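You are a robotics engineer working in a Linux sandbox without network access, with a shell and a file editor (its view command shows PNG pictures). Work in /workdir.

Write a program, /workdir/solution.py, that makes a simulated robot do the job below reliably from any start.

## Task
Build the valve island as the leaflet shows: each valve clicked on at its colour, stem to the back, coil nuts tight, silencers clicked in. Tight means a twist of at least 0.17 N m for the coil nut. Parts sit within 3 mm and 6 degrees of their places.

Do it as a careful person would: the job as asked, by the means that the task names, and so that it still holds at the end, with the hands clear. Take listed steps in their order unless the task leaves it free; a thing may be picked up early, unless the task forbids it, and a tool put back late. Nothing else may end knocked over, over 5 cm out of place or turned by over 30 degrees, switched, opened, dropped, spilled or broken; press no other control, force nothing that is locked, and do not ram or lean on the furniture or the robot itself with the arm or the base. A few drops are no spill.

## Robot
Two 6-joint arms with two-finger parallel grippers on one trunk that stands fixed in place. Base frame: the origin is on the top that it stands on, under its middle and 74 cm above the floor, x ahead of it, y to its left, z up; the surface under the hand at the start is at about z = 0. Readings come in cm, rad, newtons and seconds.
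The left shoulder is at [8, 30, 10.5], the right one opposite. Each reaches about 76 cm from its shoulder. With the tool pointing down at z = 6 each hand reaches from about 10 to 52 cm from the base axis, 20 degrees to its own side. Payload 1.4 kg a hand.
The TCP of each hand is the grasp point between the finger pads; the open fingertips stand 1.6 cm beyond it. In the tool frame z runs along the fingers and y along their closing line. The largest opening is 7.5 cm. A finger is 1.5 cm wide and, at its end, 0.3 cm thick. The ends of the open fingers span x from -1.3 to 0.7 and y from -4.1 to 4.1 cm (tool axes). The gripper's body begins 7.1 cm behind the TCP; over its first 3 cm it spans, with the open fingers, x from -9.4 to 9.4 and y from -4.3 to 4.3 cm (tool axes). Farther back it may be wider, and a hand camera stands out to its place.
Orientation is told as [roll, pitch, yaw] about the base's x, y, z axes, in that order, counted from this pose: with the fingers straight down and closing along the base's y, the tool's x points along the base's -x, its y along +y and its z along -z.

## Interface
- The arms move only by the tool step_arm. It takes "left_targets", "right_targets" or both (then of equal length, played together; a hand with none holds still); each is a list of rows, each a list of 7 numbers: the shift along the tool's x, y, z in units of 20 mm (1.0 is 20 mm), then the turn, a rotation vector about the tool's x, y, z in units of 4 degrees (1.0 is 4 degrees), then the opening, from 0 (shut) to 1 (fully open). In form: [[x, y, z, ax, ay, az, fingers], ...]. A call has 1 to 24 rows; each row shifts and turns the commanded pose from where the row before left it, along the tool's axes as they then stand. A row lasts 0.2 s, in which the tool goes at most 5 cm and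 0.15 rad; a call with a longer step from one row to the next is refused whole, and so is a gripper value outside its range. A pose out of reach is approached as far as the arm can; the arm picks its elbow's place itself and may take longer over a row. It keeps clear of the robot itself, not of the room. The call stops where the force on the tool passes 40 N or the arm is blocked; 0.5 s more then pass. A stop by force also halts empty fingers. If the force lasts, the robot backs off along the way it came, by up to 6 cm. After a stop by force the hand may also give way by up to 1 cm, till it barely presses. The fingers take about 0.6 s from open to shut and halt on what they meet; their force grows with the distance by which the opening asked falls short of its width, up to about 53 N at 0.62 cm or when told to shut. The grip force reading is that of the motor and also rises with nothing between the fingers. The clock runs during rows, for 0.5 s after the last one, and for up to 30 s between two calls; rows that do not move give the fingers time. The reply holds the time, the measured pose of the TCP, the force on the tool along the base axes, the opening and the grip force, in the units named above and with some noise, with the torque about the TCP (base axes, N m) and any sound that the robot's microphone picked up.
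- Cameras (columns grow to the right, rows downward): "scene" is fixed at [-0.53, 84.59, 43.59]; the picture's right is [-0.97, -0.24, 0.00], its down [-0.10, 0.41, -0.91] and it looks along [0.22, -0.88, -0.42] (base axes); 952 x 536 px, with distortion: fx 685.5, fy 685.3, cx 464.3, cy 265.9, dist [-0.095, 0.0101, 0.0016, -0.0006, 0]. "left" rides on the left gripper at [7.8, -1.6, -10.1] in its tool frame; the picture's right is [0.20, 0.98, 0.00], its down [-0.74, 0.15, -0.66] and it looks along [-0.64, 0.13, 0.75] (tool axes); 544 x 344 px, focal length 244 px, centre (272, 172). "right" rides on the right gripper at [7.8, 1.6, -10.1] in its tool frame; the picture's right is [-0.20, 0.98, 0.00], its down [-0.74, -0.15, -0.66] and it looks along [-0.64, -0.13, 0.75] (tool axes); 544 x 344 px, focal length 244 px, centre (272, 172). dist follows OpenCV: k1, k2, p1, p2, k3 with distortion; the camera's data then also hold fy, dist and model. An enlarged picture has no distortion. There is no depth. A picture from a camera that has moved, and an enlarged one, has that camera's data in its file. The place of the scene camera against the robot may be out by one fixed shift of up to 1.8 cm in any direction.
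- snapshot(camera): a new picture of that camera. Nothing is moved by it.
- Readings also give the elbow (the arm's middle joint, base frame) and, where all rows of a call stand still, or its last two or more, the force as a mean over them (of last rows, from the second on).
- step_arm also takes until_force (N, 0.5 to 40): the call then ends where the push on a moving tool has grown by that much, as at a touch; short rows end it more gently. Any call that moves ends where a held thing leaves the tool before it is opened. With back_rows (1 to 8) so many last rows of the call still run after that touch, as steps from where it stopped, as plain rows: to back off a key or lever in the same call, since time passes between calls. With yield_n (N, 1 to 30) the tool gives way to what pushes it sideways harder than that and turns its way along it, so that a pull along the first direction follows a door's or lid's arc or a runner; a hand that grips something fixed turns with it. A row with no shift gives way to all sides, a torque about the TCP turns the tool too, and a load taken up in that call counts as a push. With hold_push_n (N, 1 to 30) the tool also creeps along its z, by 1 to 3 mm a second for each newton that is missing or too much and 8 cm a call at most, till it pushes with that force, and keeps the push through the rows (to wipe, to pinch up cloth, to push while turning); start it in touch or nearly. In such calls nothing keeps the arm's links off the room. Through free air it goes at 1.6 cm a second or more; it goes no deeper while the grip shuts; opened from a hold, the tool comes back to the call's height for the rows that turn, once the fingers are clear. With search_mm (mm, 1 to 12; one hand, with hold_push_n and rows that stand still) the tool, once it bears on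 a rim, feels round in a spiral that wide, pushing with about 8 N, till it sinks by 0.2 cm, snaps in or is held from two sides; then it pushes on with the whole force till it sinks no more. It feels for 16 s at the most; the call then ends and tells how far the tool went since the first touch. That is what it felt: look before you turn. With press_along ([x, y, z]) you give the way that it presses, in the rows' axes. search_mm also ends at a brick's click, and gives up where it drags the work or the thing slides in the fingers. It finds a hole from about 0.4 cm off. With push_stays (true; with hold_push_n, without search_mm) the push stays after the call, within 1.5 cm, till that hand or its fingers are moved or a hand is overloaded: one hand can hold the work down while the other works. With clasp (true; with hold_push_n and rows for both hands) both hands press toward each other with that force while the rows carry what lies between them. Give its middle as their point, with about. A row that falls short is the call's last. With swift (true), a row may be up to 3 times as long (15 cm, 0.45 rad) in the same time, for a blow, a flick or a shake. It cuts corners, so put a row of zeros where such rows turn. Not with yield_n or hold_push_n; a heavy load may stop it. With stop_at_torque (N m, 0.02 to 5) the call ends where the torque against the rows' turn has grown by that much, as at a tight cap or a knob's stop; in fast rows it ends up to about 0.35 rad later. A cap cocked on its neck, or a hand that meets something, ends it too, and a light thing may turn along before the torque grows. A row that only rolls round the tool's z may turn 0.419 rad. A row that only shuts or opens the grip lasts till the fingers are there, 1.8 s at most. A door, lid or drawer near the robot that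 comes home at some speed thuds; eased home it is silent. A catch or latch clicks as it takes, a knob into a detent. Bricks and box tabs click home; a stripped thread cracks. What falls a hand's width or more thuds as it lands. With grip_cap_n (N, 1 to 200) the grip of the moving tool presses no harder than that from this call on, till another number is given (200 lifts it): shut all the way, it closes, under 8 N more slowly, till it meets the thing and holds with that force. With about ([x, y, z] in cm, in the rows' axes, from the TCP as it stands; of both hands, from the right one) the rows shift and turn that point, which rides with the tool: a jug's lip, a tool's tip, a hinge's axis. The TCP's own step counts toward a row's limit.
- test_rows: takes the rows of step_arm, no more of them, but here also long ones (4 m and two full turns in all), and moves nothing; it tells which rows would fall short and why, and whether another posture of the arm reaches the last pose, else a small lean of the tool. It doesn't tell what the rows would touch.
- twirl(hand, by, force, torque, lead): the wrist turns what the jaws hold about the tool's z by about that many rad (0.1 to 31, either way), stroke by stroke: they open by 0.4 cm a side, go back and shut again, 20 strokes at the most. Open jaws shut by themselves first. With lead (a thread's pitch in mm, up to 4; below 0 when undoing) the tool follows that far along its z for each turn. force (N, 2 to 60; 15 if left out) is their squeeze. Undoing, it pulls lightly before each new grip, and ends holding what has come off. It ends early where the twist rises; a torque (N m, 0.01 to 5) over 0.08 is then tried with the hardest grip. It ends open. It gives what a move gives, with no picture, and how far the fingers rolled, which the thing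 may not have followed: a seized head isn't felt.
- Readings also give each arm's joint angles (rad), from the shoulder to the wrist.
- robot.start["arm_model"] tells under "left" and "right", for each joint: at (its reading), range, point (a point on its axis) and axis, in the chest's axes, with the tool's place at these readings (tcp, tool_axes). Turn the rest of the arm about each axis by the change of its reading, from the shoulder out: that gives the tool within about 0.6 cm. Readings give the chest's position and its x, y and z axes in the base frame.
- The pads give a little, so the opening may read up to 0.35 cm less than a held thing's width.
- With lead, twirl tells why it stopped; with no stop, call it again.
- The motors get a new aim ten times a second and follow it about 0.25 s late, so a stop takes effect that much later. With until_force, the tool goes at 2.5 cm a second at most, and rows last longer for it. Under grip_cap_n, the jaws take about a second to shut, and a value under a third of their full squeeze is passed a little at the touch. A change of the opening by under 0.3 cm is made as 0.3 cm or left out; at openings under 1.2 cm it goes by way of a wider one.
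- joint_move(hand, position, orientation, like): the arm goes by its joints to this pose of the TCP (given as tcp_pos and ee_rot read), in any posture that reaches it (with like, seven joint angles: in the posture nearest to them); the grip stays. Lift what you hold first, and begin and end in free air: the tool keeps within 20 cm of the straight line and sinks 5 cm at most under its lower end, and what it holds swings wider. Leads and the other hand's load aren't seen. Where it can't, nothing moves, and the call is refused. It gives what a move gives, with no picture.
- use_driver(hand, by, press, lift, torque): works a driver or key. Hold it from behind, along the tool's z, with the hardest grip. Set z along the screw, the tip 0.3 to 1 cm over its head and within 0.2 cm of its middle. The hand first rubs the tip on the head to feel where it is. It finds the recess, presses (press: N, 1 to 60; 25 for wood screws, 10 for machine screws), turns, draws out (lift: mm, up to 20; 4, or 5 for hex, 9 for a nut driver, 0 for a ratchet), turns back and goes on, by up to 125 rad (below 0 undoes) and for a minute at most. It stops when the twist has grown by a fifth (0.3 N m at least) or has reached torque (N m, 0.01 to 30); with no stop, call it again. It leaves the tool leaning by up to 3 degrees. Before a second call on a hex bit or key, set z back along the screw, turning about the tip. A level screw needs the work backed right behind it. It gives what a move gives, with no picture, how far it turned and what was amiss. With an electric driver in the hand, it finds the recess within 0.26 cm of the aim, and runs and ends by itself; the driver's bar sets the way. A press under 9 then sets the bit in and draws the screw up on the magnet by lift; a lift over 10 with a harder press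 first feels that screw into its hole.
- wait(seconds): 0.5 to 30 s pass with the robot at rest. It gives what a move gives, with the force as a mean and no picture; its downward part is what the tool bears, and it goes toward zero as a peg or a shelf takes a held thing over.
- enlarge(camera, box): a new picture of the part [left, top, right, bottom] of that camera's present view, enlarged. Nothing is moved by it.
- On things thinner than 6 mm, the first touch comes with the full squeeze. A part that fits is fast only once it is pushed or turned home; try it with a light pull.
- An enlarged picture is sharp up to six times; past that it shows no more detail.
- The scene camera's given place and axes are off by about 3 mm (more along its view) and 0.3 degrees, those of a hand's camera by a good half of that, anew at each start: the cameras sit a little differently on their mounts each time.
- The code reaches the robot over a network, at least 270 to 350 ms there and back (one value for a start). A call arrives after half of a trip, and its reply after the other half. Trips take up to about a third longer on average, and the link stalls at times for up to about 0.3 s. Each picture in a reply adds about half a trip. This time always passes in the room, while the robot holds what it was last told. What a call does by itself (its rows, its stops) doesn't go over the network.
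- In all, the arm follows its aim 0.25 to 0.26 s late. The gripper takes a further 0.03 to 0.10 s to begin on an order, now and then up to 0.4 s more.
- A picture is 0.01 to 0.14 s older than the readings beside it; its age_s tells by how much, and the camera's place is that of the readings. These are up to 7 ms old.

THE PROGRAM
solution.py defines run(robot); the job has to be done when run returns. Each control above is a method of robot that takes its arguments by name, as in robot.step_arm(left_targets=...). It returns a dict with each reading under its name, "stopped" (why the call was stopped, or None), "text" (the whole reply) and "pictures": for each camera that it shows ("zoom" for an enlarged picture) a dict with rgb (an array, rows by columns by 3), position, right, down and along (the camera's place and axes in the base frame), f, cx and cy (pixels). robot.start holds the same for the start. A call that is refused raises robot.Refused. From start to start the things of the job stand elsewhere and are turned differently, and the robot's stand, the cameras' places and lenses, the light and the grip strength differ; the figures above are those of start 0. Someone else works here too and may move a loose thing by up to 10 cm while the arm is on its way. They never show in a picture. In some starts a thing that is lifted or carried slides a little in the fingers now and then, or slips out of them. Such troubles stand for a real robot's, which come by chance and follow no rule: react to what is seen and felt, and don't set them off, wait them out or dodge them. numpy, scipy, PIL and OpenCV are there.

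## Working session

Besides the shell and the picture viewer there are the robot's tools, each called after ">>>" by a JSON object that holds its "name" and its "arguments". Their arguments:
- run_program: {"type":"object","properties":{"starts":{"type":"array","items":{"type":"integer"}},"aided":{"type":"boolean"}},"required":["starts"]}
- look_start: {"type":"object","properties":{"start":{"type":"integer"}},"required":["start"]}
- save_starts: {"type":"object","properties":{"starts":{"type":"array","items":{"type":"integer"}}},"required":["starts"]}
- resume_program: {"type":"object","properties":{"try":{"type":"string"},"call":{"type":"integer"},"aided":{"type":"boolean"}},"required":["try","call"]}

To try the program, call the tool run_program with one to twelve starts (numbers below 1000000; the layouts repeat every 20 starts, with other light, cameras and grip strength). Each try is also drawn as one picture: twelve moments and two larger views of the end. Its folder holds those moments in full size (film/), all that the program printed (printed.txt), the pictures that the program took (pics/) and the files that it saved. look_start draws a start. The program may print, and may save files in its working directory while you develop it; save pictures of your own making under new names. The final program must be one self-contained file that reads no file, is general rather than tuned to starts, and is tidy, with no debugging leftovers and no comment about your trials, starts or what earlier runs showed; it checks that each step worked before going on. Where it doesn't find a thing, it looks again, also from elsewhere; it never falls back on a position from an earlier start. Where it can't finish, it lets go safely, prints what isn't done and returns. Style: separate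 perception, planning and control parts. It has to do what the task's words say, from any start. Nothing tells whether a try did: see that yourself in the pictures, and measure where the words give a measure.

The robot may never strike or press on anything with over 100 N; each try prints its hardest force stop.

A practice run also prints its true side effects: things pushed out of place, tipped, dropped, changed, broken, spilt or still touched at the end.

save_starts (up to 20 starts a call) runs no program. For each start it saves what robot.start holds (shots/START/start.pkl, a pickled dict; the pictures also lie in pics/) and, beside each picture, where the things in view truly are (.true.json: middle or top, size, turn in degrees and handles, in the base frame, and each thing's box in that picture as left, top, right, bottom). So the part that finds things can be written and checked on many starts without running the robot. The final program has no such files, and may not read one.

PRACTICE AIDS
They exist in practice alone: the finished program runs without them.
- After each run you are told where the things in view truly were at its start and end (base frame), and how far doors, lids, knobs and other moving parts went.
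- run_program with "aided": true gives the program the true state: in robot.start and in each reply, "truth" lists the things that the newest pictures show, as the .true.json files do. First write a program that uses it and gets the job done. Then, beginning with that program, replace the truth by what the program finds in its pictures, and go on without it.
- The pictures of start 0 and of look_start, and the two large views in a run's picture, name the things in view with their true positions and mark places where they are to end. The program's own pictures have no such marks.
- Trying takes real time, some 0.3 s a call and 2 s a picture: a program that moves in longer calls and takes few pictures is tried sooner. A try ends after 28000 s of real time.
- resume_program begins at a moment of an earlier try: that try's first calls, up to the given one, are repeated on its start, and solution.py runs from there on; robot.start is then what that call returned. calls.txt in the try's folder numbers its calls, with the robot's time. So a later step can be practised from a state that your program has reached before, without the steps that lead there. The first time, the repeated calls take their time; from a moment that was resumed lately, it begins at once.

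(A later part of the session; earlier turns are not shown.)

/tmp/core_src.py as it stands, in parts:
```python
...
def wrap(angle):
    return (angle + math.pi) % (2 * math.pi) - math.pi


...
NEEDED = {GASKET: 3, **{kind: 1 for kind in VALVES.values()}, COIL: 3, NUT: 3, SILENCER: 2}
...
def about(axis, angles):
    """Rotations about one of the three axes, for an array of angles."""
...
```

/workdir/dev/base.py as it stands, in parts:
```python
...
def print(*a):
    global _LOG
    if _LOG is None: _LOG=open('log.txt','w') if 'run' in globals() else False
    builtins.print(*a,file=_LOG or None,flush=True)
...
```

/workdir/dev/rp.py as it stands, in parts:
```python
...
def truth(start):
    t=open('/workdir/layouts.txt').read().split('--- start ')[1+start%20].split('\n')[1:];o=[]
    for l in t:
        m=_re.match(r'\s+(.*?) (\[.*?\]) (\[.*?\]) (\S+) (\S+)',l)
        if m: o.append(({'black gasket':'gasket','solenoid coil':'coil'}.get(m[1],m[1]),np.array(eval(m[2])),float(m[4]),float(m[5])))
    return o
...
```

```bash
cd /workdir; cat src/i_skills.py src/k_job.py
```

```text
# ======================================================================================
# Control: looking, travelling, taking and setting down
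# ======================================================================================

SURVEY = np.array([[0.5, -0.3, 1.9, 1.4, 2.3, -1.8], [0.5, 0, 1.7, 1.3, 1.1, 1.8], [0.2, 0, 1.7, 1.3, 0.9, 1.6],
                   [0, -0.3, 1.9, 1.4, 1.2, 1.3], [-0.5, 0, 1.5, 1.3, 1.3, 1.3], [-0.6, -0.1, 1.7, 1.4, 1.1, 1.8]])
RISEN = np.array([0, 0, 1.55, 1.35, 1.57, 0])
TRAVEL_SPEED, SHUT, EMPTY, SLIPPED = 3.5, 0.4, 0.6, 0.45
FIRM_GRIP, SOFT_GRIP = 200, 14


class Worker:
    """The two arms with their cameras. One arm works at a time; the other is parked."""

    def __init__(self, robot):
        self.robot, self.calibration = robot, Calibration(robot.start)
        self.scene, self.random = Scene(self.calibration), np.random.default_rng(0)
        self.arms = {hand: Arm(robot, hand, self.calibration) for hand in HANDS}
        self.lenses = {hand: lens_of(robot.start["pictures"][hand]) for hand in HANDS}
        self.arm, self.balance, self.held = self.arms[HANDS[0]], {}, None

    def room(self, without=None):
        return Room(self.scene, self.arm.hand, {hand: arm.q for hand, arm in self.arms.items()}, without)

    def shoot(self, points=None):
        """Takes a picture; if points are given, one that is enlarged round them."""
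        hand = self.arm.hand
        if points is None:
            picture = self.robot.snapshot(camera=hand)["pictures"][hand]
        else:
            box = zoom_box(self.lenses[hand], moved(inverse(self.calibration.camera(hand, self.arm.q)), points))
            picture = self.robot.enlarge(camera=hand, box=box)["pictures"]["zoom"]
        shot = Shot(picture, hand, self.arm.width, self.calibration, self.balance.get(hand))
        if points is None:
            self.balance[hand] = shot.view.balance
        keep(shot, picture)  #dev
        return shot

    def use(self, hand):
        if hand != self.arm.hand:
            self.park()
            self.arm = self.arms[hand]

    def park(self):
        if np.abs(self.arm.q - PARKED).max() > 0.1:
            self.travel(PARKED)

    def travel(self, q, opening=None):
        """Takes the arm to a posture by a free route. The fingers change their opening on the way if they are clear."""
        arm, room = self.arm, self.room()
        load = None if self.held is None else moved(self.held.grip, self.held.kind.shape.skin)
        arm.get_in_step()
        arm.trim = np.eye(4)
        path = room.route(arm.q, q, max(arm.width, opening or 0), load)
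        if path is None:
            arm.chain.barred.append(q)
            raise Trouble("no free route")
        if opening is not None and room.around(arm.q[None], opening)[0, 0] > 0.6:
            arm.opening = opening
        arm.follow(path, TRAVEL_SPEED, rest=1, test=True)
        if opening not in (None, arm.opening):
            arm.fingers(opening)

    def hover(self, hand, tool, rise, opening=None):
        """Takes a hand to a height above a tool pose."""
        self.use(hand)
        self.travel(self.calibration.leaning_posture(hand, shifted(tool, rise * Z)), opening)

    def rise(self, height):
        self.arm.line(shifted(self.arm.pose, height * Z), 1.0, rest=1, free=False)

    def look_at(self, points, distance, normals=None):
        """Takes a picture of points from the best viewpoint of either hand. Returns None if there is none."""
        views = []
        for hand, arm in self.arms.items():
            room = Room(self.scene, hand, dict.fromkeys(HANDS, PARKED))
            views.append((*room.viewpoint(arm.q, points, distance, self.random, normals), hand))
        _, q, hand = max(views, key=lambda view: view[0])
        if q is None:
            return None
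        self.use(hand)
        self.travel(q, SHUT)
        shot = self.shoot()
        self.scene.sight_manifold(shot)
        return shot

    def _tour(self, postures, via):
        """Takes a picture in each posture; the arm comes and goes by way of another, and ends parked."""
        self.arm.opening = SHUT
        self.arm.get_in_step()
        self.arm.follow(via[None], TRAVEL_SPEED)
        for q in postures:
            self.arm.follow(q[None], TRAVEL_SPEED, rest=1)
            yield self.shoot()
        self.arm.follow(np.array([via, PARKED]), TRAVEL_SPEED)

    def survey(self, jitter, hands):
        """Looks over the table with both hands, calibrates at least so many of them on the manifold and finds the parts."""
        scene, shots = self.scene, {}
        for hand, self.arm in self.arms.items():
            shots[hand] = list(self._tour(SURVEY + jitter * self.random.uniform(-1, 1, SURVEY.shape), RISEN))
        found = [hand for hand in HANDS if scene.find_manifold(shots[hand])]
        if not found:
            raise Trouble("the manifold was not found")
        for shot in sum((shots[hand] for hand in found), []):
            if shot.sighted is None:
                scene.sight_manifold(shot)
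        for hand in sorted(HANDS, key=found.count):
            self.arm = self.arms[hand]
            for shot in self._tour(manifold_views(scene, hand), READY):
                shots[hand].append(shot)
                if hand in found:
                    scene.sight_manifold(shot)
                elif scene.find_manifold([shot]):
                    found.append(hand)
        if len(found) < hands:
            raise Trouble("the manifold was not seen by both hands")
        shots = sum((shots[hand] for hand in found), [])
        log("survey", found, [s.sighted is not None for s in shots])  #dev
        scene.take_stock(shots)

    def find(self, kind):
        """Looks for a part that is missing, from ever new places."""
        scene, missing, shots = self.scene, self.scene.missing(kind), []
        near, fallen = scene.last_seen.pop(kind, (None, False))
        for place, centre in search_places(scene, near):
            shot = self.look_at(place + CROSS * (7, 7, 0), 25)
            if shot is not None:
                shots = [shot] + shots[:2]
                scene.search(shots, [kind], centre, fallen)
                log("find", kind.name, place, missing, scene.missing(kind))  #dev
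                if scene.missing(kind) < missing:
                    scene.carve(shots)
                    return
        scene.last_seen[kind] = (near, True)
        raise Trouble("a %s was not found" % kind.name)

    def look_round(self, parts):
        """Looks again at parts and at the room round them, from two places each."""
        for part in parts:
            shots = [self.look_at(part.middle + CROSS * (4, 4, 0), 20, np.array([unit(Z + way)])) for way in (
                self.random.uniform(-1, 1, 3) * (1, 1, 0) * np.array([[1], [-1]]))]
            self.scene.search(list(filter(None, shots)))
            self.scene.carve(filter(None, shots))
            self.locate(part)

    def read_label(self, coil):
        """Looks at the sides of a coil until it is plain which of them has the label."""
        for _ in range(6):
            if coil.label_known:
                return
            sides = coil.pose @ spins(4)[coil.label >= min(-1.5, coil.label.max() - 1.2)]
            shot = self.look_at((sides @ (-1.41, 0, COIL_HEIGHT / 2, 1))[:, :3], 15, -sides[:, :3, 0])
            if shot is not None:
                self.locate(coil)
            log("label", coil.label, math.degrees(math.atan2(coil.pose[1, 0], coil.pose[0, 0])) - 90, truth_of(coil))  #dev
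        if not coil.label_known:
            raise Trouble("the label of a coil was not found")

    def locate(self, part):
        """Finds the pose of a part that lies under the hand."""
        shape = part.kind.shape
        shot = self.shoot(moved(part.pose, shape.middle + (shape.reach + 1.5) * CROSS))
        others = self.scene.surroundings(shot, part)
        fit = fit_part(shot, shape, part.pose, resting_doubt(part.pose, 0.4, 6 * DEG), others)
        if part.mishaps or fit.quality < GOOD_PART:
            leaning = fit_leaning(shot, part.kind, part.pose, others)
            log("leaning %.2f %.2f" % (fit.quality, leaning.quality), to_step(leaning.pose @ inverse(fit.pose))[3:] / DEG)  #dev
            fit = leaning if leaning.quality > max(fit.quality, GOOD_PART) + 0.08 else fit
        show(shot, fit, part.kind.name)  #dev
        if fit.quality < GOOD_PART:
            log("locate failed %.2f %.2f" % (fit.quality, fit.share), part.middle, truth_of(part))  #dev
            self.scene.forget(part, part.middle, part.mishaps > 0)
            raise Trouble("the %s is not where it was" % part.kind.name)
        part.pose, part.quality = fit.pose, fit.quality
        if part.kind is COIL:
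            part.weigh_label(shot, others)

    def _opening(self, part, tool, width):
        """The widest opening for which there is room round a grasp."""
        room, q = self.room(part), self.calibration.posture(self.arm.hand, tool)[None]
        openings = np.minimum(width + np.array([2.0, 1.5, 1.1, LEAST_GAP]), FULL_OPENING)
        return next((opening for opening in openings if room.around(q, opening)[0, 0] > 0.35), openings[-1])

    def take(self, move):
        """Goes over a part, makes sure of where it is, grips it and lifts it."""
        self.use(move.hand)
        arm, part = self.arm, move.part
        rise, grasp = rise_over(part.kind, part.pose), inverse(part.pose) @ move.tool
        self.hover(move.hand, move.tool, rise, self._opening(part, move.tool, move.width))
        self.locate(part)
        tool = nearest_tool(part.kind, part.pose, inverse(grasp), move.tool)
        log("take", part.kind.name, move.hand, "shift", (tool - move.tool)[:3, 3], "tilt %d" % math.degrees(math.acos(-tool[2, 2])), "open %.1f" % arm.opening, "q %.2f" % part.quality, truth_of(part), "->", move.place.y)  #dev
        if separation(tool, move.tool)[0] > 0.8 or separation(tool, move.tool)[1] > 12 * DEG:
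            raise Trouble("the %s has moved" % part.kind.name)
        arm.line(shifted(tool, rise * Z), test=True)
        arm.settle(shifted(tool, rise * Z), 0.35, tries=3, worst=0.6)
        arm.line(tool, 1.0, rest=1, test=True)
        arm.settle(tool, 0.15, tries=5, vertical=0.5)
        overlap = moved(part.pose, part.kind.shape.corners)[:, 2].max() - moved(tool, FINGER_TIP * Z)[2]
        sink = max(0, OVERLAP - 0.1 - overlap) + 0.15 * min(part.mishaps, 2)
        if sink > 0:
            arm.line(shifted(tool, -sink * Z), 0.3, rest=1, free=False)
        miss = (arm.pose - tool)[:3, 3]  #dev
        arm.fingers(0, SOFT_GRIP if part.kind is GASKET else FIRM_GRIP)
        log("  at grasp", miss, "width", arm.width, move.width, arm.reply[arm.hand + "_grasp_force"])  #dev
        if abs(arm.width - move.width + 0.1) > 0.4:
            part.mishaps += 1
            raise Trouble("the %s was not gripped well" % part.kind.name)
        part.grip, part.width, self.held = inverse(grasp), arm.width, part
        self.rise(rise)
        self.see_grip()

    def see_grip(self, shot=None):
        """Measures how the held part sits in the fingers."""
        part = self.held
        if abs(self.arm.width - part.width) > SLIPPED:
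            raise Trouble("the %s has slipped" % part.kind.name)
        shot = shot or self.shoot(moved(self.arm.pose @ part.grip, part.kind.shape.middle + 1.3 * part.kind.shape.reach * CROSS))
        part.grip = self.scene.fit_held(shot, part)

    def release(self, pose, rise, seat=None):
        """Lets go of the held part, which then lies at a pose or on a seat, and rises."""
        arm, part = self.arm, self.held
        arm.relax()
        arm.fingers(min(self._opening(part, arm.pose, arm.width), arm.width + LET_GO))
        part.pose, part.seat, part.grip, self.held = pose, seat, None, None
        self.rise(rise)

    def set_down(self, move):
        self.hover(move.hand, move.put, move.place.rise)
        self.see_grip()
        tool = nearest_tool(self.held.kind, move.place.pose, self.held.grip, move.put)
        self.arm.line(shifted(tool, -0.15 * Z), 0.8, rest=1, free=False, test=True)
        self.release(move.place.pose, move.place.rise)

    def lay_down(self):
        """Gets rid of the held part without dropping it."""
        move = plan_lay_down(self.scene, self.held, self.arm.hand, self.arm.pose, self.random)
        if move is None:
            raise Trouble("there is no room to lay the %s down" % self.held.kind.name)
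        self.set_down(move)
        self.scene.forget(move.part, move.part.middle, True)

    def recover(self):
        """After trouble: notes a part that has slipped, frees empty fingers and gets into free air."""
        arm, part = self.arm, self.held
        if part is not None:
            arm.fingers(0)
            if arm.width < EMPTY:
                self.held = None
                self.scene.forget(part, moved(arm.pose @ part.grip, part.kind.body), True)
        elif arm.opening < SHUT:
            arm.fingers(arm.width + 1.2)
        if self.room().clearance(arm.q, arm.width)[0] < 0.8:
            self._back_off()
        arm.get_in_step()
        if self.held is not None and abs(arm.width - part.width) > SLIPPED:
            part.grip, part.width = self.scene.fit_slid(self.shoot(), part), arm.width
            self.lay_down()
        elif self.held is not None:
            self.see_grip()

    def _back_off(self):
        """Rises into free air; in one hop, and also to a side, if the robot itself is in the way."""
        arm, room = self.arm, self.room()
        least = min(0, room.joint_margin(arm.pose, 0))
        if room.joint_margin(arm.pose, 3.5) >= least:
            with contextlib.suppress(Trouble):
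                arm.line(shifted(arm.pose, 3.5 * Z), 1.0, rest=1, free=False, test=True)
                return
        for shift in 3.5 * Z + 2.5 * np.array([0 * X, X, -X, Y, -Y]):
            if room.joint_margin(shifted(arm.pose, shift), 0) >= least:
                with contextlib.suppress(Trouble):
                    arm.hop(shift)
                    return


# ======================================================================================
# The job
# ======================================================================================

PATIENCE = 8


class Job:
    """Takes the leaflet's steps in their order, and tries each again after trouble."""

    def __init__(self, robot):
        self.robot, self.fitter = robot, Fitter(robot)
        self.scene, self.attempt = self.fitter.scene, 0

    def steps(self):
        """Each kind of part with the seats that it goes on."""
        valves = [(VALVES[colour], (y,)) for colour, y in zip(self.scene.colours, STATIONS)]
        return [(GASKET, STATIONS), *valves, (COIL, STATIONS), (NUT, STATIONS), (SILENCER, PORTS)]

    def open_seats(self, kind, seats):
        return [y for y in seats if not any(p.kind is kind and p.seat == y and p.firm for p in self.scene.parts)]

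    def undone(self):
        """What is left to do, in words."""
        if self.scene.colours is None:
            return ["everything"]
        return ["%d x %s" % (len(left), kind.name) for kind, seats in self.steps() if (left := self.open_seats(kind, seats))]

    def persist(self, action, *arguments):
        """Does something, and after trouble recovers and does it again."""
        for self.attempt in range(PATIENCE):
            try:
                if self.attempt:
                    self.fitter.recover()
                return action(*arguments)
            except (Trouble, self.robot.Refused) as trouble:
                log("TROUBLE", trouble)  #dev
                reason = str(trouble)
        raise Trouble(reason)

    def survey(self):
        self.fitter.survey(0.15 if self.attempt else 0.0, 2 if self.attempt < 2 else 1)

    def next_move(self, kind, goals):
        """Has a hand take a part, unless one is held, and tells where that part goes."""
        fitter, scene = self.fitter, self.scene
        move = None
        if fitter.held is None:
            if not scene.loose(kind) or kind in scene.last_seen:
                fitter.find(kind)
            for coil in scene.loose(kind) if kind is COIL else ():
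                fitter.read_label(coil)
            move = plan_move(scene, scene.loose(kind), goals, fitter.random, np.clip(self.attempt - 1, 0, 3))
            if move is None:
                fitter.look_round(scene.loose(kind))
                raise Trouble("no %s can be gripped" % kind.name)
            fitter.take(move)
            move = adapted(scene, move)
        move = move or plan_held(scene, fitter.held, fitter.arm.hand, fitter.arm.width, goals, fitter.random)
        if move is None:
            fitter.lay_down()
            raise Trouble("the %s cannot be mounted from its grip" % kind.name)
        return move

    def install(self, kind, seats):
        """Gets one more part of a kind onto one of the seats, by way of the table if it must be gripped anew."""
        fitter = self.fitter
        for _ in range(7):
            started = [p for p in self.scene.parts if p.kind is kind and p.mounted and not p.firm]
            if started:
                return (fitter.tighten if kind is NUT else fitter.secure)(started[0])
            move = self.next_move(kind, [seat_of(self.scene, kind, y) for y in seats])
            (fitter.mount if move.place.final else fitter.set_down)(move)
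        raise Trouble("the %s cannot be brought to its seat" % kind.name)

    def build(self):
        """Builds the island. Returns the faults that a last look at it shows."""
        self.persist(self.survey)
        save_state(self.fitter, "survey")  #dev
        for kind, seats in self.steps():
            while left := self.open_seats(kind, seats):
                self.persist(self.install, kind, left)
                save_state(self.fitter, "p%d" % sum(p.mounted for p in self.scene.parts))  #dev
        return self.persist(self.fitter.review)

    def withdraw(self):
        """Lays down what is held, and takes the hands clear."""
        if self.fitter.held is not None:
            self.fitter.recover()
        if self.fitter.held is not None:
            self.fitter.lay_down()
        self.fitter.park()


def run(robot):
    job = Job(robot)
    try:
        faults = job.build()
    except Trouble as trouble:
        faults = [str(trouble)]
    try:
        job.persist(job.withdraw)
    except Trouble as trouble:
        faults.append("the hands are not clear: %s" % trouble)
    faults += ["not mounted: " + left for left in job.undone()]
    print("Not done: " + "; ".join(faults) if faults else "The valve island is built.")
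```

```bash
cd /workdir; cat src/j_fitting.py; cat dev/logp.py
```

```text
# ======================================================================================
# Control: mounting parts on the manifold, and tightening the nuts
# ======================================================================================

NUDGES = 0.15 * np.array([0 * X, 0 * X, X, -X, Y, -Y])
SEAT_SHIFT, SEAT_TURN, COIL_TURN = 0.22, 4 * DEG, 5.2 * DEG
PLACE_SHIFT, PLACE_TURN = 0.3, 6 * DEG
STRADDLE, WIDE_OF_COIL, WIDE_OF_NUT = 1.8, 4.4, 5.2
RUNNING_GRIP, TURNING_SPEED = 25, 3.4
THREAD_PITCH, FREE_TURNS, MOST_TURNS, SLACK_STEPS = 0.1, 5.3, 10, 40


class TwistGauge:
    """Tells from the wrist's torque, less what it reads while the nut runs free, whether the nut seats and is tight."""

    SEATING, TIGHT = 0.13, 0.32

    def __init__(self):
        self.idle, self.firm, self.patience = [0.1], [0.0, 0.0], 0

    def note(self, reading):
        twist = reading - np.median(self.idle)
        if self.seating:
            self.firm.append(twist)
        elif twist < self.SEATING:
            self.idle.append(reading)
        self.patience = 8 if twist > self.SEATING else max(0, self.patience - 1)

    @property
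    def seating(self):
        return self.patience > 0

    @property
    def tight(self):
        return np.mean(sorted(self.firm)[-2:]) > self.TIGHT


class Fitter(Worker):
    """A worker that also mounts parts."""

    def __init__(self, robot):
        super().__init__(robot)
        self.gauges = collections.defaultdict(TwistGauge)

    def _sighted_shot(self, points):
        """A picture in which the manifold has been sighted, if possible one enlarged round points; or None."""
        for zoom in (points, None):
            shot = self.shoot(zoom)
            if self.scene.sight_manifold(shot):
                return shot
        return None

    def see_island(self, seat, more=()):
        """Measures the hand against the manifold, from a picture round a seat."""
        shot = self._sighted_shot(np.vstack([moved(seat, CROSS * (4, 7, 3)), *more]))
        if shot is None:
            raise Trouble("the manifold was not seen")
        self.arm.trim_by(shot)
        return shot

    def _see_held_at(self, y):
        part = self.held
        self.see_grip(self.see_island(seat_pose(self.scene, part.kind, y), moved(self.arm.pose @ part.grip, part.kind.shape.corners)))

    def _goal(self, y, above, nudge=0):
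        """The tool's pose that has the held part over its seat."""
        kind = self.held.kind
        return shifted(nearest_tool(kind, seat_pose(self.scene, kind, y, above), self.held.grip, self.arm.pose), nudge)

    def _height(self, y):
        """How far the held part is above its seat."""
        return (self.arm.pose @ self.held.grip - seat_pose(self.scene, self.held.kind, y))[2, 3]

    def _click(self, tool, point, most):
        """Presses ever harder at a point of the tool. Tells whether a click was heard."""
        for force in np.arange(10, most + 1, 3):
            try:
                self.arm.press(tool, -force * Z, point)
            except Trouble:
                if not self.arm.clicked:
                    raise
            log("   push", force, (self.arm.pose - tool)[:3, 3], self.arm.reply[self.arm.hand + "_ft_force"], self.arm.clicked)  #dev
            if self.arm.clicked or (self.arm.pose - tool)[2, 3] < -0.3:
                break
        return self.arm.clicked

    def _lower(self, y, nudge):
        """Lines the held part up with its pins, stem or hole, and lowers it with a light push."""
        arm, entry = self.arm, self.held.kind.seat.entry
        self._see_held_at(y)
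        if self._height(y) < entry:
            self.rise(entry + 0.6 - self._height(y))
        arm.line(self._goal(y, entry + 0.35, nudge), 0.8, rest=1)
        arm.settle(self._goal(y, entry + 0.35, nudge), 0.06, tries=3, worst=0.8)
        self._see_held_at(y)
        log("  over", err(self, arm, seat_pose(self.scene, self.held.kind, y)), truth_of(self.held, arm.pose @ self.held.grip))  #dev
        arm.settle(self._goal(y, entry + 0.35, nudge), 0.06, tries=4)
        arm.line(self._goal(y, entry - 0.5, nudge), 0.3, free=False)
        arm.press(self._goal(y, entry - 0.5), -4 * Z, self.held.grip[:3, 3])
        log("  entered", err(self, arm, seat_pose(self.scene, self.held.kind, y)), arm.reply[arm.hand + "_ft_force"])  #dev

    def _drive(self, y):
        """Takes a lowered part as far home as its grip can. Tells whether it is on its guides."""
        arm, part, kind = self.arm, self.held, self.held.kind
        if self._height(y) > kind.seat.entry - 0.1:
            return False
        if kind is NUT:
            return self._start_thread(y)
        if kind.seat.push:
            if self._click(self._goal(y, 0), part.grip[:3, 3], 22):
                return True
            self._see_held_at(y)
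        if self._height(y) > kind.seat.entry - 0.25:
            return False
        if kind is COIL:
            arm.line(self._goal(y, 0), 0.5, free=False)
            arm.press(self._goal(y, 0), -3 * Z, part.grip[:3, 3])
        return True

    def mount(self, move):
        """Puts the held part on its seat and lets go; a nut is only started on its thread."""
        arm, part, y, kind = self.arm, self.held, move.place.y, self.held.kind
        self.hover(arm.hand, plan_nut_entry(self.scene, move) if kind is NUT else move.put, move.place.rise)
        arm.clicked = False
        for nudge in NUDGES:
            self._lower(y, nudge)
            if self._drive(y):
                break
            arm.relax()
            self.rise(1)
        else:
            raise Trouble("the %s does not go on" % kind.name)
        part.home = arm.clicked or not kind.seat.push
        self.release(seat_pose(self.scene, kind, y), rise_over(kind, np.eye(4)) + 0.5, y)

    def secure(self, part):
        """Looks whether a part sits on its seat, presses it down if it is not home, and notes how it is left."""
        for presses_left in (2, 1, 0):
            off = self.inspect(part)
            if off is None:
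                self.scene.forget(part, part.middle, True)
                raise Trouble("the %s is not on its seat" % part.kind.name)
            if part.home and np.abs(off[:2]).max() < 0.4 and off[2] < SEAT_SHIFT and np.abs(off[3:]).max() < SEAT_TURN:
                part.firm, part.pose = True, seat_pose(self.scene, part.kind, part.seat)
                return
            if not presses_left or np.abs(off[:2]).max() > 0.4 or abs(off[5]) > SEAT_TURN:
                break
            self.press_down(part)
        part.seat, part.mishaps = None, part.mishaps + 1
        raise Trouble("the %s does not sit well" % part.kind.name)

    def inspect(self, part):
        """A part's small step from its seat, seen from where the hand is or else from elsewhere; None if it is not there."""
        seat, off, best = seat_pose(self.scene, part.kind, part.seat), None, FAIR_PART
        for attempt in range(3):
            if attempt:
                self.look_at(moved(seat, part.kind.shape.solids[0].corners), 17)
            shot = self._sighted_shot(moved(seat, CROSS * (4, 7, 4)))
            fit = shot and self.scene.fit_seated(shot, part)
            if fit and fit.quality > best:
                off, best = self.scene.off_seat(shot, part, fit), fit.quality
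            if best > GOOD_PART:
                break
        return off

    def review(self):
        """Looks at every part that shows on the island, and more closely at any that seems amiss. Returns the faults."""
        def in_place(part, off):
            if off is not None and part.kind is COIL:
                return abs(off[5]) < PLACE_TURN
            return off is not None and np.linalg.norm(off[:3]) < PLACE_SHIFT and np.linalg.norm(off[3:]) < PLACE_TURN

        scene = self.scene
        doubtful = [part for part in scene.parts if part.mounted and part.kind is not GASKET]
        shot = self.look_at(moved(scene.manifold, [(-1.5, y, z) for y in PORTS + STATIONS for z in (5, 9)]), 22, -X[None])
        for part in list(doubtful) if shot and shot.sighted is not None else ():
            fit = scene.fit_seated(shot, part)
            if fit.quality > GOOD_PART and in_place(part, scene.off_seat(shot, part, fit)):
                doubtful.remove(part)
        return ["a %s does not seem to be in its place" % part.kind.name
                for part in doubtful if not in_place(part, self.inspect(part))]

    def _come_down(self, part, tip, above, opening, yaw_step, turn=0.0):
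        """Brings the fingertips to some way above a height on a seated part, which may be turned on its seat.

        Returns the tool's pose for that height and no turn.
        """
        hand, tool = plan_upright(self.scene, part, tip, opening, yaw_step, turn)
        if hand is None:
            raise Trouble("the %s cannot be reached on its seat" % part.kind.name)
        seat, approach = seat_pose(self.scene, part.kind, part.seat), frame(-above * Z, about(2, -turn))
        self.hover(hand, tool @ approach, rise_over(part.kind, np.eye(4)), opening)
        self.see_island(seat)
        tool = seat_pose(self.scene, part.kind, part.seat) @ inverse(seat) @ tool
        self.arm.line(tool @ approach, 1.0, rest=1)
        self.arm.settle(tool @ approach, 0.1, tries=3)
        return tool

    def press_down(self, part):
        """Presses on the top of a part with the fingertips."""
        kind = part.kind
        top, proud = kind.shape.solids[0].corners[:, 2].max(), part.pose[2, 3] - kind.seat.z
        tool = self._come_down(part, top, proud + 0.5, *((SHUT, 30 * DEG) if kind.round else (STRADDLE, HALF)))
        arm = self.arm
        arm.line(tool, 0.3, free=False)
        if kind.seat.push:
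            arm.clicked = False
            self._click(tool, FINGER_TIP * Z, kind.seat.push)
        else:
            arm.press(tool, -5 * Z, FINGER_TIP * Z)
        part.home = True
        arm.relax()
        self.rise(rise_over(kind, np.eye(4)))

    def square_up(self, coil, error):
        """Turns back a coil that has crept round its stem by an angle."""
        tool = self._come_down(coil, 1.6, 0, WIDE_OF_COIL, QUARTER, error)
        arm = self.arm
        arm.fingers(0, FIRM_GRIP)
        arm.line(tool, 0.5, rest=1, free=False)
        arm.relax()
        arm.fingers(WIDE_OF_COIL)
        self.rise(rise_over(COIL, np.eye(4)))

    def _start_thread(self, y):
        """Gives the held nut a first stroke, leaning on it lightly. Tells whether it then sits on its stem."""
        arm, nut = self.arm, self.held
        tools = plan_first_stroke(self.scene, arm.hand, y, self._goal(y, self._height(y)))
        arm.relax()
        arm.fingers(0, RUNNING_GRIP)
        arm.follow(arm.posture(frame(-0.25 * Z) @ tools), TURNING_SPEED, free=False)
        self._see_held_at(y)
        off = (inverse(seat_pose(self.scene, NUT, y)) @ arm.pose @ nut.grip)[:3, 3]
        log("  started", len(tools), off, truth_of(nut, arm.pose @ nut.grip))  #dev
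        nut.turns = len(tools) * STROKE_STEP / FULL
        if np.linalg.norm(off[:2]) < 0.6 and off[2] < NUT.seat.entry - 0.1 or self._holds_against_pull():
            return True
        arm.follow(arm.posture(frame(Z) @ tools[::-1]), TURNING_SPEED, free=False)
        return False

    def _holds_against_pull(self):
        """Tries the held part with a light pull."""
        height = self.arm.pose[2, 3]
        self.rise(1.2)
        return self.arm.pose[2, 3] < height + 0.45

    def _round_nut(self, nut, yaws, lift=0.0):
        """Tool poses for a grip on a nut, at the height to which it has come down."""
        return upright_tools(seat_pose(self.scene, NUT, nut.seat, max(0, nut.proud - 0.1)), NUT_GRIP + lift, yaws)

    def _turn(self, nut, yaws, lift, **options):
        self.arm.follow(self.arm.posture(self._round_nut(nut, yaws, lift)), TURNING_SPEED, **options)

    def _fingertips(self, nut):
        """Where the fingertips are, from the middle of the top of a nut's coil."""
        return moved(inverse(seat_pose(self.scene, NUT, nut.seat)) @ self.arm.pose, FINGER_TIP * Z)

    def _grip_nut(self, nut, yaw, force):
        self.arm.settle(self._round_nut(nut, [yaw])[0], 0.22, tries=8, vertical=1.0, worst=0.32)
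        self.arm.fingers(0, force)
        if abs(self.arm.width - 2.25) > 0.35:
            raise Trouble("the nut was not gripped well")

    def _stroke(self, nut, yaws):
        """Grips the nut and turns it clockwise: lightly while it runs, and in small firm steps once it seats.

        The stroke ends early if the fingertips sink towards the coil. Returns the yaws that were passed.
        """
        arm, gauge, done = self.arm, self.gauges[nut], 1
        self._grip_nut(nut, yaws[0], FIRM_GRIP if gauge.seating else RUNNING_GRIP)
        while done < len(yaws) and not gauge.tight:
            seating = gauge.seating
            step = yaws[done:][:1 if seating else 12 if nut.turns > FREE_TURNS else 46]
            self._turn(nut, step, -0.05, free=False)
            turns = len(step) * STROKE_STEP / FULL
            done, nut.turns, nut.proud = done + len(step), nut.turns + turns, nut.proud - turns * THREAD_PITCH
            gauge.note(arm.twist)
            log("   twist %.2f" % arm.twist, gauge.seating, "%.2f" % nut.turns, "lead %.3f" % (arm.chain.backward(arm.aim) - arm.q)[5], arm.width, self._fingertips(nut))  #dev
            if self._fingertips(nut)[2] < 0.15:
                break
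            if gauge.seating != seating:
                arm.fingers(0, FIRM_GRIP if gauge.seating else RUNNING_GRIP)
        if gauge.seating:
            arm.relax()
        arm.fingers(WIDE_OF_NUT)
        return yaws[:done]

    def _measure_nut(self, nut):
        off = self.inspect(nut)
        if off is None or np.abs(off[:2]).max() > 0.5:
            self.scene.forget(nut, nut.middle, True)
            raise Trouble("a coil nut is not on its stem")
        nut.proud = max(0, off[2])
        nut.pose = seat_pose(self.scene, NUT, nut.seat, nut.proud)

    def _straddle(self, nut, end):
        """Brings open fingers round a nut, at one end of the longest stroke. Returns the stroke's yaws."""
        hand, yaws = plan_strokes(self.scene, nut.seat)
        if len(yaws) < 8:
            raise Trouble("no hand can turn a coil nut")
        self.hover(hand, self._round_nut(nut, yaws)[end], 2.5, WIDE_OF_NUT)
        self.see_island(seat_pose(self.scene, NUT, nut.seat))
        self.arm.line(self._round_nut(nut, yaws, 0.1)[end], 0.8, rest=1)
        return yaws

    def _run_down(self, nut):
        """Turns a nut stroke by stroke until its twist is well over what is asked."""
        yaws, limit = self._straddle(nut, 0), nut.turns + MOST_TURNS
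        while True:
            passed = self._stroke(nut, yaws)
            if self.gauges[nut].tight or nut.turns > limit:
                break
            self._turn(nut, passed[::-1], 0.1, rest=1)
        self.rise(2.5)
        log("tighten", self.arm.hand, len(yaws), self.gauges[nut].tight, np.array(self.gauges[nut].firm), nut.turns)  #dev

    def _slacken(self, nut):
        """Undoes a nut just enough to free its coil, in small steps; gives up if the fingers roll off it."""
        yaws = self._straddle(nut, -1)[::-1][:SLACK_STEPS]
        self._grip_nut(nut, yaws[0], FIRM_GRIP)
        del self.gauges[nut]
        for yaw in yaws[1:]:
            self._turn(nut, [yaw], 0, free=False)
            nut.turns -= STROKE_STEP / FULL
            log("   slack %.2f" % self.arm.twist, "lead %.3f" % (self.arm.chain.backward(self.arm.aim) - self.arm.q)[5], self.arm.width, self._fingertips(nut))  #dev
            if np.linalg.norm(self._fingertips(nut)[:2]) > 0.5:
                break
        self.arm.relax()
        self.arm.fingers(WIDE_OF_NUT)
        self.rise(2.5)

    def tighten(self, nut):
        """Tightens a nut, and checks that it is down and that its coil has stayed square."""
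        self._measure_nut(nut)
        if not self.gauges[nut].tight:
            self._run_down(nut)
            self._measure_nut(nut)
        if nut.proud > SEAT_SHIFT and self.gauges[nut].tight:
            self.press_down(nut)
            self._measure_nut(nut)
        if nut.proud > SEAT_SHIFT or not self.gauges[nut].tight:
            del self.gauges[nut]
            raise Trouble("a coil nut is not tight")
        coil = next(part for part in self.scene.parts if part.kind is COIL and part.seat == nut.seat)
        off = self.inspect(coil)
        if off is not None and abs(off[5]) > COIL_TURN and coil.mishaps < 3:
            coil.mishaps += 1
            self._slacken(nut)
            self.square_up(coil, off[5])
            raise Trouble("a coil has turned on its stem")
        nut.firm = True

import builtins,pickle,time,os
np.set_printoptions(precision=2,suppress=True,linewidth=170)
_LOG=open('log.txt','w');_T0=time.time();DEV=dict(n=0,truth=[],robot=None,calls=0,time=0)
def log(*a): builtins.print('[%d c%d p%d]'%(DEV['time'],DEV['calls'],DEV['n']),*a,file=_LOG,flush=True)
DUMP=True
_init=Scene.__init__
def _spy_init(self,*a): _init(self,*a);DEV['scene']=self
Scene.__init__=_spy_init
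class Spy:
    def __init__(s,r): s._r=r;s.start=r.start;s.Refused=r.Refused;DEV['robot']=s
    def __getattr__(s,n):
        f=getattr(s._r,n)
        def g(**k):
            DEV['calls']+=1;r=f(**k);DEV['time']=r.get('time_s',DEV['time'])
            if r.get('pictures'): DEV['truth']=r.get('truth') or []
            if r.get('stopped'): log('   STOPPED',n,r['stopped'])
            for l in r['text'].split('\n'):
                if n=="twirl" and not l.startswith(("left_","right_","chest","time")) or "heard" in l.lower() or 'click' in l or 'thud' in l or ('reach' in l and 'every row' not in l): log('   TEXT',l[:200])
            return r
        return g
def keep(shot,picture):
    DEV['n']+=1;shot.n=DEV['n'];shot.fits=[];shot.truth=DEV['truth'];shot.picture=picture
_NAMES={'black gasket':'gasket','solenoid coil':'coil'}
def truth_of(part,pose=None):
    c=moved(part.pose if pose is None else pose,part.kind.shape.middle)
    o=[o for o in DEV['truth'] if _NAMES.get(o['name'],o['name'])==part.kind.name]
    if not o: return ''
    o=min(o,key=lambda o:np.linalg.norm(c-o['centre']))
    return 'TRUTH %s yaw %s tilt %s err %s'%(o['centre'],o['yaw'],o['tilt'],c-o['centre'])
def show(shot,fit,name='manifold'):
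    if not hasattr(shot,'n'): return
    if DUMP: pickle.dump(dict(n=shot.n,pic={**shot.picture,'rgb':cv2.imencode('.png',shot.picture['rgb'])[1]},balance=shot.view.balance,camera=shot.camera,tool=shot.tool,width=shot.width,name=name,pose=fit.pose,q=fit.quality,
        colours=DEV['scene'].colours,manifold=DEV['scene'].manifold,parts=[(p.kind.name,p.pose if p.grip is None else shot.tool@p.grip) for p in DEV['scene'].parts]),open('fits.pkl','ab'))
    view=shot.view;shot.fits.append(fit)
    im=np.clip(view.rgb*view.balance,0,255).astype(np.uint8)[:,:,::-1].copy()
    for f in shot.fits:
        e=f.edges
        if e is None: continue
        px=view.project(moved(inverse(e.camera)@f.pose,e.points));w=e.nearest(e.linearised(f.pose)[0],1.5)[1]
        for p,k in zip(px,w): cv2.circle(im,(int((p[0]-.5)*16),int((p[1]-.5)*16)),12,(0,255,0) if k>.4 else (255,0,255),-1,cv2.LINE_AA,4)
    cv2.imwrite('f%03d.jpg'%shot.n,im[::-1,::-1],[1,90])
def save_state(w,name):
    sc=w.scene
    pickle.dump(dict(calls=DEV['calls'],n=DEV['n'],cal=w.calibration.__dict__|{'chains':{h:c.__dict__ for h,c in w.calibration.chains.items()}},hand=w.arm.hand,last=[(k.name,v) for k,v in sc.last_seen.items()],colours=sc.colours,rack=sc.rack,unseen=np.packbits(sc.clutter.unseen),balance=w.balance,
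        parts=[p.__dict__|{'kind':p.kind.name} for p in sc.parts],arms={h:{k:v for k,v in a.__dict__.items() if k in('opening','in_step','aim','q','width')}|{'fr':a.friction.__dict__} for h,a in w.arms.items()},
        lens={h:{k:v for k,v in w.lenses[h].items()} for h in HANDS}),open('state_%s.pkl'%name,'wb'))
    log('STATE',name)
def load_state(w,data):
    c=pickle.loads(data);sc=w.scene
    for h,d in c['cal'].pop('chains').items(): w.calibration.chains[h].__dict__.update(d)
    w.calibration.__dict__.update(c['cal']);sc.colours=c['colours'];sc.manifold_shape=manifold_shape(sc.colours);sc.rack=c['rack']
    sc.clutter.unseen=np.unpackbits(c['unseen'])[:sc.clutter.unseen.size].reshape(sc.clutter.unseen.shape)>0;w.balance=c['balance'];w.lenses=c['lens']
    K={k.name:k for k in NEEDED}
    for d in c['parts']:
        p=Part(K[d['kind']],None,0);m=d.pop('mounted',False);p.__dict__.update(d);p.firm=d.get("firm",d.get("tight") and d.get("seat") is not None);p.seat=min(STATIONS,key=lambda y:abs(y-(inverse(sc.manifold)@p.pose)[1,3])) if m else p.seat;p.kind=K[d['kind']];sc.parts.append(p)
        if p.grip is not None: w.held=p
    for h,d in c['arms'].items(): w.arms[h].friction.__dict__.update(d.pop('fr'));w.arms[h].__dict__.update(d)
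    w.arm=w.arms[c.get('hand',max(HANDS,key=lambda h:np.abs(w.arms[h].q-PARKED).max()))];sc.last_seen={K[k]:v for k,v in c.get('last',[])}
    DEV['calls']=c['calls'];DEV['n']=c['n']
def resumed(robot,path):
    import copy
    data=STATE_DATA
    w=Fitter.__new__(Fitter);w.robot=robot=Spy(robot);cal=w.calibration=Calibration.__new__(Calibration);cal.chains={h:Chain.__new__(Chain) for h in HANDS}
    w.scene=Scene(cal);w.random=np.random.default_rng(0);w.held=None;w.arms={};w.gauges=collections.defaultdict(TwistGauge)
    for h in HANDS:
        a=w.arms[h]=Arm.__new__(Arm);a.robot=robot;a.hand=h;a.calibration=cal;a.chain=cal.chains[h];a.friction=Friction();a.clicked=False;a.trim=np.eye(4);a.reply=robot.start;a.twist=0
    load_state(w,data);return w
def err(w,arm,seat):
    P=arm.pose@w.held.grip;T=nearest_tool(w.held.kind,seat,w.held.grip,arm.pose)@w.held.grip
    return to_step(inverse(T)@P)*(1,1,1,57,57,57)*([1]*6 if T[0,0]>0 else [-1,-1,1,-1,-1,1])

_run=run
_Job_init=Job.__init__
def _job_init(self,robot):
    if 'STATE_DATA' in globals():
        self.fitter=resumed(robot._r,'');self.robot=self.fitter.robot;self.scene=self.fitter.scene;self.attempt=0
        self.survey=lambda:None
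        if 'prepare' in globals(): prepare(self)
    else: _Job_init(self,robot)
Job.__init__=_job_init
def run(robot):
    _run(Spy(robot))
    log('END','real %d s'%(time.time()-_T0),'cpu %d'%time.process_time())
```

```bash
cd /workdir; ls; ls runs 2>/dev/null | tail -3; cat dev/sub.py dev/st.py dev/rp.py dev/f1.py dev/rb.sh dev/sum.sh dev/m.sh dev/lib.py
```

```text
__pycache__
dev
layouts.txt
pics
runs
shots
solution.py
src
start0
v
052_start111
052_start25
052_start29
def sub(p,a,b):
    p='/workdir/src/'+p;s=open(p).read();assert s.count(a)>=1,(p,a);open(p,'w').write(s.replace(a,b))
def span(p,a,z,b):
    """replace from marker a up to (not including) marker z"""
    p='/workdir/src/'+p;s=open(p).read();i=s.index(a);j=len(s) if z is None else s.index(z,i+1);open(p,'w').write(s[:i]+b+s[j:])
from lib import *
_l=open('/workdir/dev/logp.py').read()
DEV={}
exec(_l[_l.index('def load_state'):_l.index('def err(')].replace('Spy(robot)','robot'))
class R: start=None
def state(run,name):
    global STATE_DATA
    d=glob.glob('/workdir/runs/%s'%run)[0];STATE_DATA=open('%s/state_%s.pkl'%(d,name),'rb').read()
    w=resumed(R(),'')
    for p in w.scene.parts:
        if p.mounted: p.pose=seat_pose(w.scene,p.kind,p.seat)
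    return w
def fits(run):
    out=[];f=open('/workdir/runs/%s/fits.pkl'%run,'rb')
    while True:
        try: out.append(pickle.load(f))
        except EOFError: return out
# replay of a run's survey from its saved pictures
from st import *
import re as _re
def truth(start):
    t=open('/workdir/layouts.txt').read().split('--- start ')[1+start%20].split('\n')[1:];o=[]
    for l in t:
        m=_re.match(r'\s+(.*?) (\[.*?\]) (\[.*?\]) (\S+) (\S+)',l)
        if m: o.append(({'black gasket':'gasket','solenoid coil':'coil'}.get(m[1],m[1]),np.array(eval(m[2])),float(m[4]),float(m[5])))
    return o
def pic(p):
    d=json.load(open(p[:-4]+'.json'));d['rgb']=cv2.imread(p)[:,:,::-1].copy();return d
def replay(run):
    w=state(run,'survey');sc=w.scene;n=DEV['n'];sc.parts=[];sc.rack=None;sc.clutter=Clutter()
    P=[p for p in sorted(glob.glob('/workdir/runs/%s/pics/*.png'%run)) if '/000_' not in p][:n];shots=[];bal={}
    for p in P:
        h='left' if 'left' in p else 'right';s=Shot(pic(p),h,0.4,w.calibration,bal.get(h));bal[h]=s.view.balance;shots.append(s)
    for s in shots: sc.sight_manifold(s)
    return w,shots
def report(w,start):
    T=truth(start);o=[]
    for p in w.scene.parts:
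        c=moved(p.pose,p.kind.shape.middle);t=min((t for t in T if t[0]==p.kind.name),key=lambda t:np.linalg.norm(t[1]-c));e=np.linalg.norm(t[1]-c)
        if e>.7 or p.quality<.66: o.append('%s %s q%.2f err %.1f'%(p.kind.name,c.round(1),p.quality,e))
    return 'rack' if w.scene.rack is not None else 'NORACK',[(k.name,w.scene.missing(k)) for k in NEEDED if w.scene.missing(k)],o
if __name__=='__main__':
    for run in sys.argv[1:]:
        t=time.time();w,shots=replay(run);w.scene.take_stock(shots);print(run,*report(w,int(run.split('start')[1])),'%ds'%(time.time()-t),flush=True)
from rp import *
def shots_of(w,run,lo,hi):
    P=sorted((int(os.path.basename(p).split('_')[0]),p) for p in glob.glob('/workdir/runs/%s/pics/*.png'%run));out=[]
    for n,(_,p) in enumerate([x for x in P if x[0]>0],1):
        if lo<=n<=hi and 'zoom' not in p:
            h='left' if 'left' in p else 'right';s=Shot(pic(p),h,0.4,w.calibration,w.balance.get(h));w.scene.sight_manifold(s);s.n=n;out.append(s)
    return out
if __name__=='__main__':
    w=state('052_start29','p13');sc=w.scene;sc.parts=[p for p in sc.parts if p.mounted]
    S=shots_of(w,'052_start29',127,132)
    oj=Scene._judge
    def j(self,kind,pose,shots):
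        r=oj(self,kind,pose,shots);print('   judge',moved(pose,kind.body),pose[:3,2],'->',round(r[0],2),moved(r[1],kind.body));return r
    Scene._judge=j
    oi=Scene.identify
    def i(self,kinds,place,shots,fallen):
        print('  identify',place,self._ways(kinds[0],place,fallen));r=oi(self,kinds,place,shots,fallen);print('  ->',r and (r.quality,self._has_room(r)));return r
    Scene.identify=i
    for s in S:
        print(s.n,s.sighted is not None);sc.search([s],[SILENCER],np.array([29.2,-13.3,3.3]),True);sc.parts=[p for p in sc.parts if p.mounted]
    sheet([draw(s.view,[]) for s in S],3)
#!/bin/bash
# rb.sh run state extra.py : build a resuming program
cd /workdir;d=$(ls -d runs/$1*|head -1)
python - $d/state_$2.pkl <<'P' > /tmp/state.py
import sys,zlib,base64,pickle
b=open(sys.argv[1],'rb').read();print('import zlib,base64\nSTATE_DATA=zlib.decompress(base64.b64decode(%r))'%base64.b64encode(zlib.compress(b)));print(sys.argv[1],'call',pickle.loads(b)['calls'],file=sys.stderr)
P
dev/build.sh dev/logp.py /tmp/state.py dev/$3
#!/bin/bash
# sum.sh run : troubles of each start
for d in /workdir/runs/$1*; do echo "== $(basename $d): $(tail -1 $d/printed.txt | cut -c1-200) | $(grep END $d/log.txt | cut -c1-60)"; grep -E "TROUBLE|STOPPED|thud|TEXT.*reach" $d/log.txt | grep -v "every row" | cut -c1-170 | head -${2:-12}; done
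#!/bin/bash
# m.sh run cols n1 n2 ... : sheet of fitted pictures
d=$(ls -d /workdir/runs/$1* | head -1); c=$2; shift 2
python - $d $c "$@" <<'P'
import sys,cv2,numpy as np,glob,os
d=sys.argv[1];c=int(sys.argv[2]);ims=[]
for n in sys.argv[3:]:
    f=d+'/f%03d.jpg'%int(n) if n.isdigit() else d+'/'+n
    im=cv2.imread(f)
    if im is None: print('no',f);continue
    cv2.putText(im,n,(3,14),0,.5,(0,0,0),3);cv2.putText(im,n,(3,14),0,.5,(255,255,255),1);ims.append(im)
H=max(i.shape[0] for i in ims);W=max(i.shape[1] for i in ims)
ims=[cv2.copyMakeBorder(i,0,H-i.shape[0],0,W-i.shape[1],0) for i in ims]
while len(ims)%c: ims.append(ims[0]*0)
cv2.imwrite('/workdir/v/a.png',np.vstack([np.hstack(ims[i:i+c]) for i in range(0,len(ims),c)]))
P
import glob,os,pickle,sys,time,json
_src=''.join(open(f).read() for f in sorted(glob.glob('/workdir/src/[a-y]_*.py')))
def show(*a): pass
def log(*a): pass
def truth_of(*a): return ''
open('/tmp/core_src.py','w').write(_src)
exec(compile(_src,'/tmp/core_src.py','exec'))
np.set_printoptions(precision=3,suppress=True,linewidth=170)
def rpose(r,h):
    a=r[h+'_ee_rot'];return frame(r[h+'_tcp_pos'],rotation(Z*a[2])@rotation(Y*a[1])@rotation(X*a[0])@np.diag([-1.,1,-1]))
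def rcam(p):
    U,_,V=np.linalg.svd(np.c_[p['right'],p['down'],p['along']]);return frame(p['position'],U@V)
def draw(view,fits,s=1,img=None,flip=True):
    im=np.clip(view.rgb*view.balance,0,255).astype(np.uint8)[:,:,::-1].copy() if img is None else img
    if s!=1 and img is None: im=cv2.resize(im,None,fx=s,fy=s,interpolation=cv2.INTER_CUBIC)
    for f in fits:
        e=f.edges
        if e is None: continue
        px=view.project(moved(inverse(e.camera)@f.pose,e.points));w=e.nearest(e.linearised(f.pose)[0],1.5)[1]
        for p,k in zip(px,w): cv2.circle(im,(int((p[0]*s-.5)*16),int((p[1]*s-.5)*16)),12,(0,255,0) if k>.4 else (255,0,255),-1,cv2.LINE_AA,4)
    return im[::-1,::-1].copy() if flip else im
def sheet(ims,cols,out='/workdir/v/a.png'):
    H=max(i.shape[0] for i in ims);W=max(i.shape[1] for i in ims)
    ims=[cv2.copyMakeBorder(i,0,H-i.shape[0],0,W-i.shape[1],cv2.BORDER_CONSTANT) for i in ims]
    while len(ims)%cols: ims.append(np.zeros_like(ims[0]))
    cv2.imwrite(out,np.vstack([np.hstack(ims[i:i+cols]) for i in range(0,len(ims),cols)]))
def label(im,t): cv2.putText(im,t,(3,14),0,.5,(0,0,0),3);cv2.putText(im,t,(3,14),0,.5,(255,255,255),1);return im
def load_survey(path):
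    d=pickle.load(open(path,'rb'))
    for s in d['shots']: s['pic']['rgb']=cv2.imdecode(s['pic']['rgb'],1)
    return d
```

```bash
cd /workdir/dev; cat > g1.py <<'E'
# manifold-relative places of parts in all layouts
from rp import *
T0=open('/workdir/layouts.txt').read().split('--- start ')[1]
print(T0[:1500])
ys=[]
for s in range(20):
    T=truth(s);m=[t for t in T if 'manifold' in t[0]][0];yaw=math.radians(m[2])
    P=[(t[0],t[1]) for t in T if t[0] in [k.name for k in NEEDED]]
    R=about(2,wrap(2*yaw)/2 if abs(wrap(2*yaw)/2)<.7 else wrap(2*(yaw+math.pi/2))/2)
    L=np.array([R.T@(p-m[1]) for _,p in P]);print(s,m[1][:2],'x',L[:,0].min().round(1),L[:,0].max().round(1),'y',L[:,1].min().round(1),L[:,1].max().round(1))
E
python g1.py | tail -42 | cut -c1-120
grep -h -A9 "entered" ../runs/05*/log.txt | grep -E "push" | awk '{print $5,$NF}' | sort | uniq -c
```

```text
0
   baffle nut [20.7, -37.0, 9.4] [3.0, 3.0, 1.6] -90.0 0 
   black gasket [43.2, 11.8, 1.6] [3.0, 5.6, 0.4] -90.0 0 
   black gasket [43.2, 17.8, 1.6] [3.0, 5.6, 0.4] -90.0 0 
   black gasket [43.2, 23.8, 1.6] [3.0, 5.6, 0.4] -90.0 0 
   blue valve [32.9, 25.1, 1.6] [3.2, 5.6, 6.7] 129.0 90 
   bowl guard [20.7, -37.0, 7.7] [5.8, 5.8, 7.8] -90.0 0 
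   coil nut [13.6, 20.4, 0.7] [2.4, 2.4, 1.3] -145.0 0 
   coil nut [17.9, 30.4, 0.7] [2.4, 2.4, 1.3] 109.0 0 
   coil nut [31.5, 40.2, 0.7] [2.4, 2.4, 1.3] -71.0 0 
   filter bowl [20.7, -37.0, 8.2] [4.4, 4.4, 7.6] -90.0 0 
   red valve [33.6, 9.7, 1.6] [3.2, 5.6, 6.7] -39.0 90 
   silencer [43.2, 0.8, 2.9] [1.9, 1.9, 5.0] -90.0 0 
   silencer [43.2, 5.8, 2.9] [1.9, 1.9, 5.0] -90.0 0 
   solenoid coil [15.9, -12.4, 1.4] [2.8, 2.8, 2.8] -139.0 0 
   solenoid coil [29.4, -5.6, 1.4] [2.8, 2.8, 2.8] -143.0 0 
   yellow valve [32.9, 33.0, 3.4] [3.2, 5.6, 6.7] -93.0 0 

     49 10 False
      3 10 True
     41 13 False
      6 13 True
     21 16 False
     19 16 True
      2 19 False
     19 19 True
      1 22 False
      1 22 TrueTraceback (most recent call last):
  File "/workdir/dev/g1.py", line 7, in <module>
    T=truth(s);m=[t for t in T if 'manifold' in t[0]][0];yaw=math.radians(m[2])
                 ~~~~~~~~~~~~~~~~~~~~~~~~~~~~~~~~~~~~^^^
IndexError: list index out of range
```

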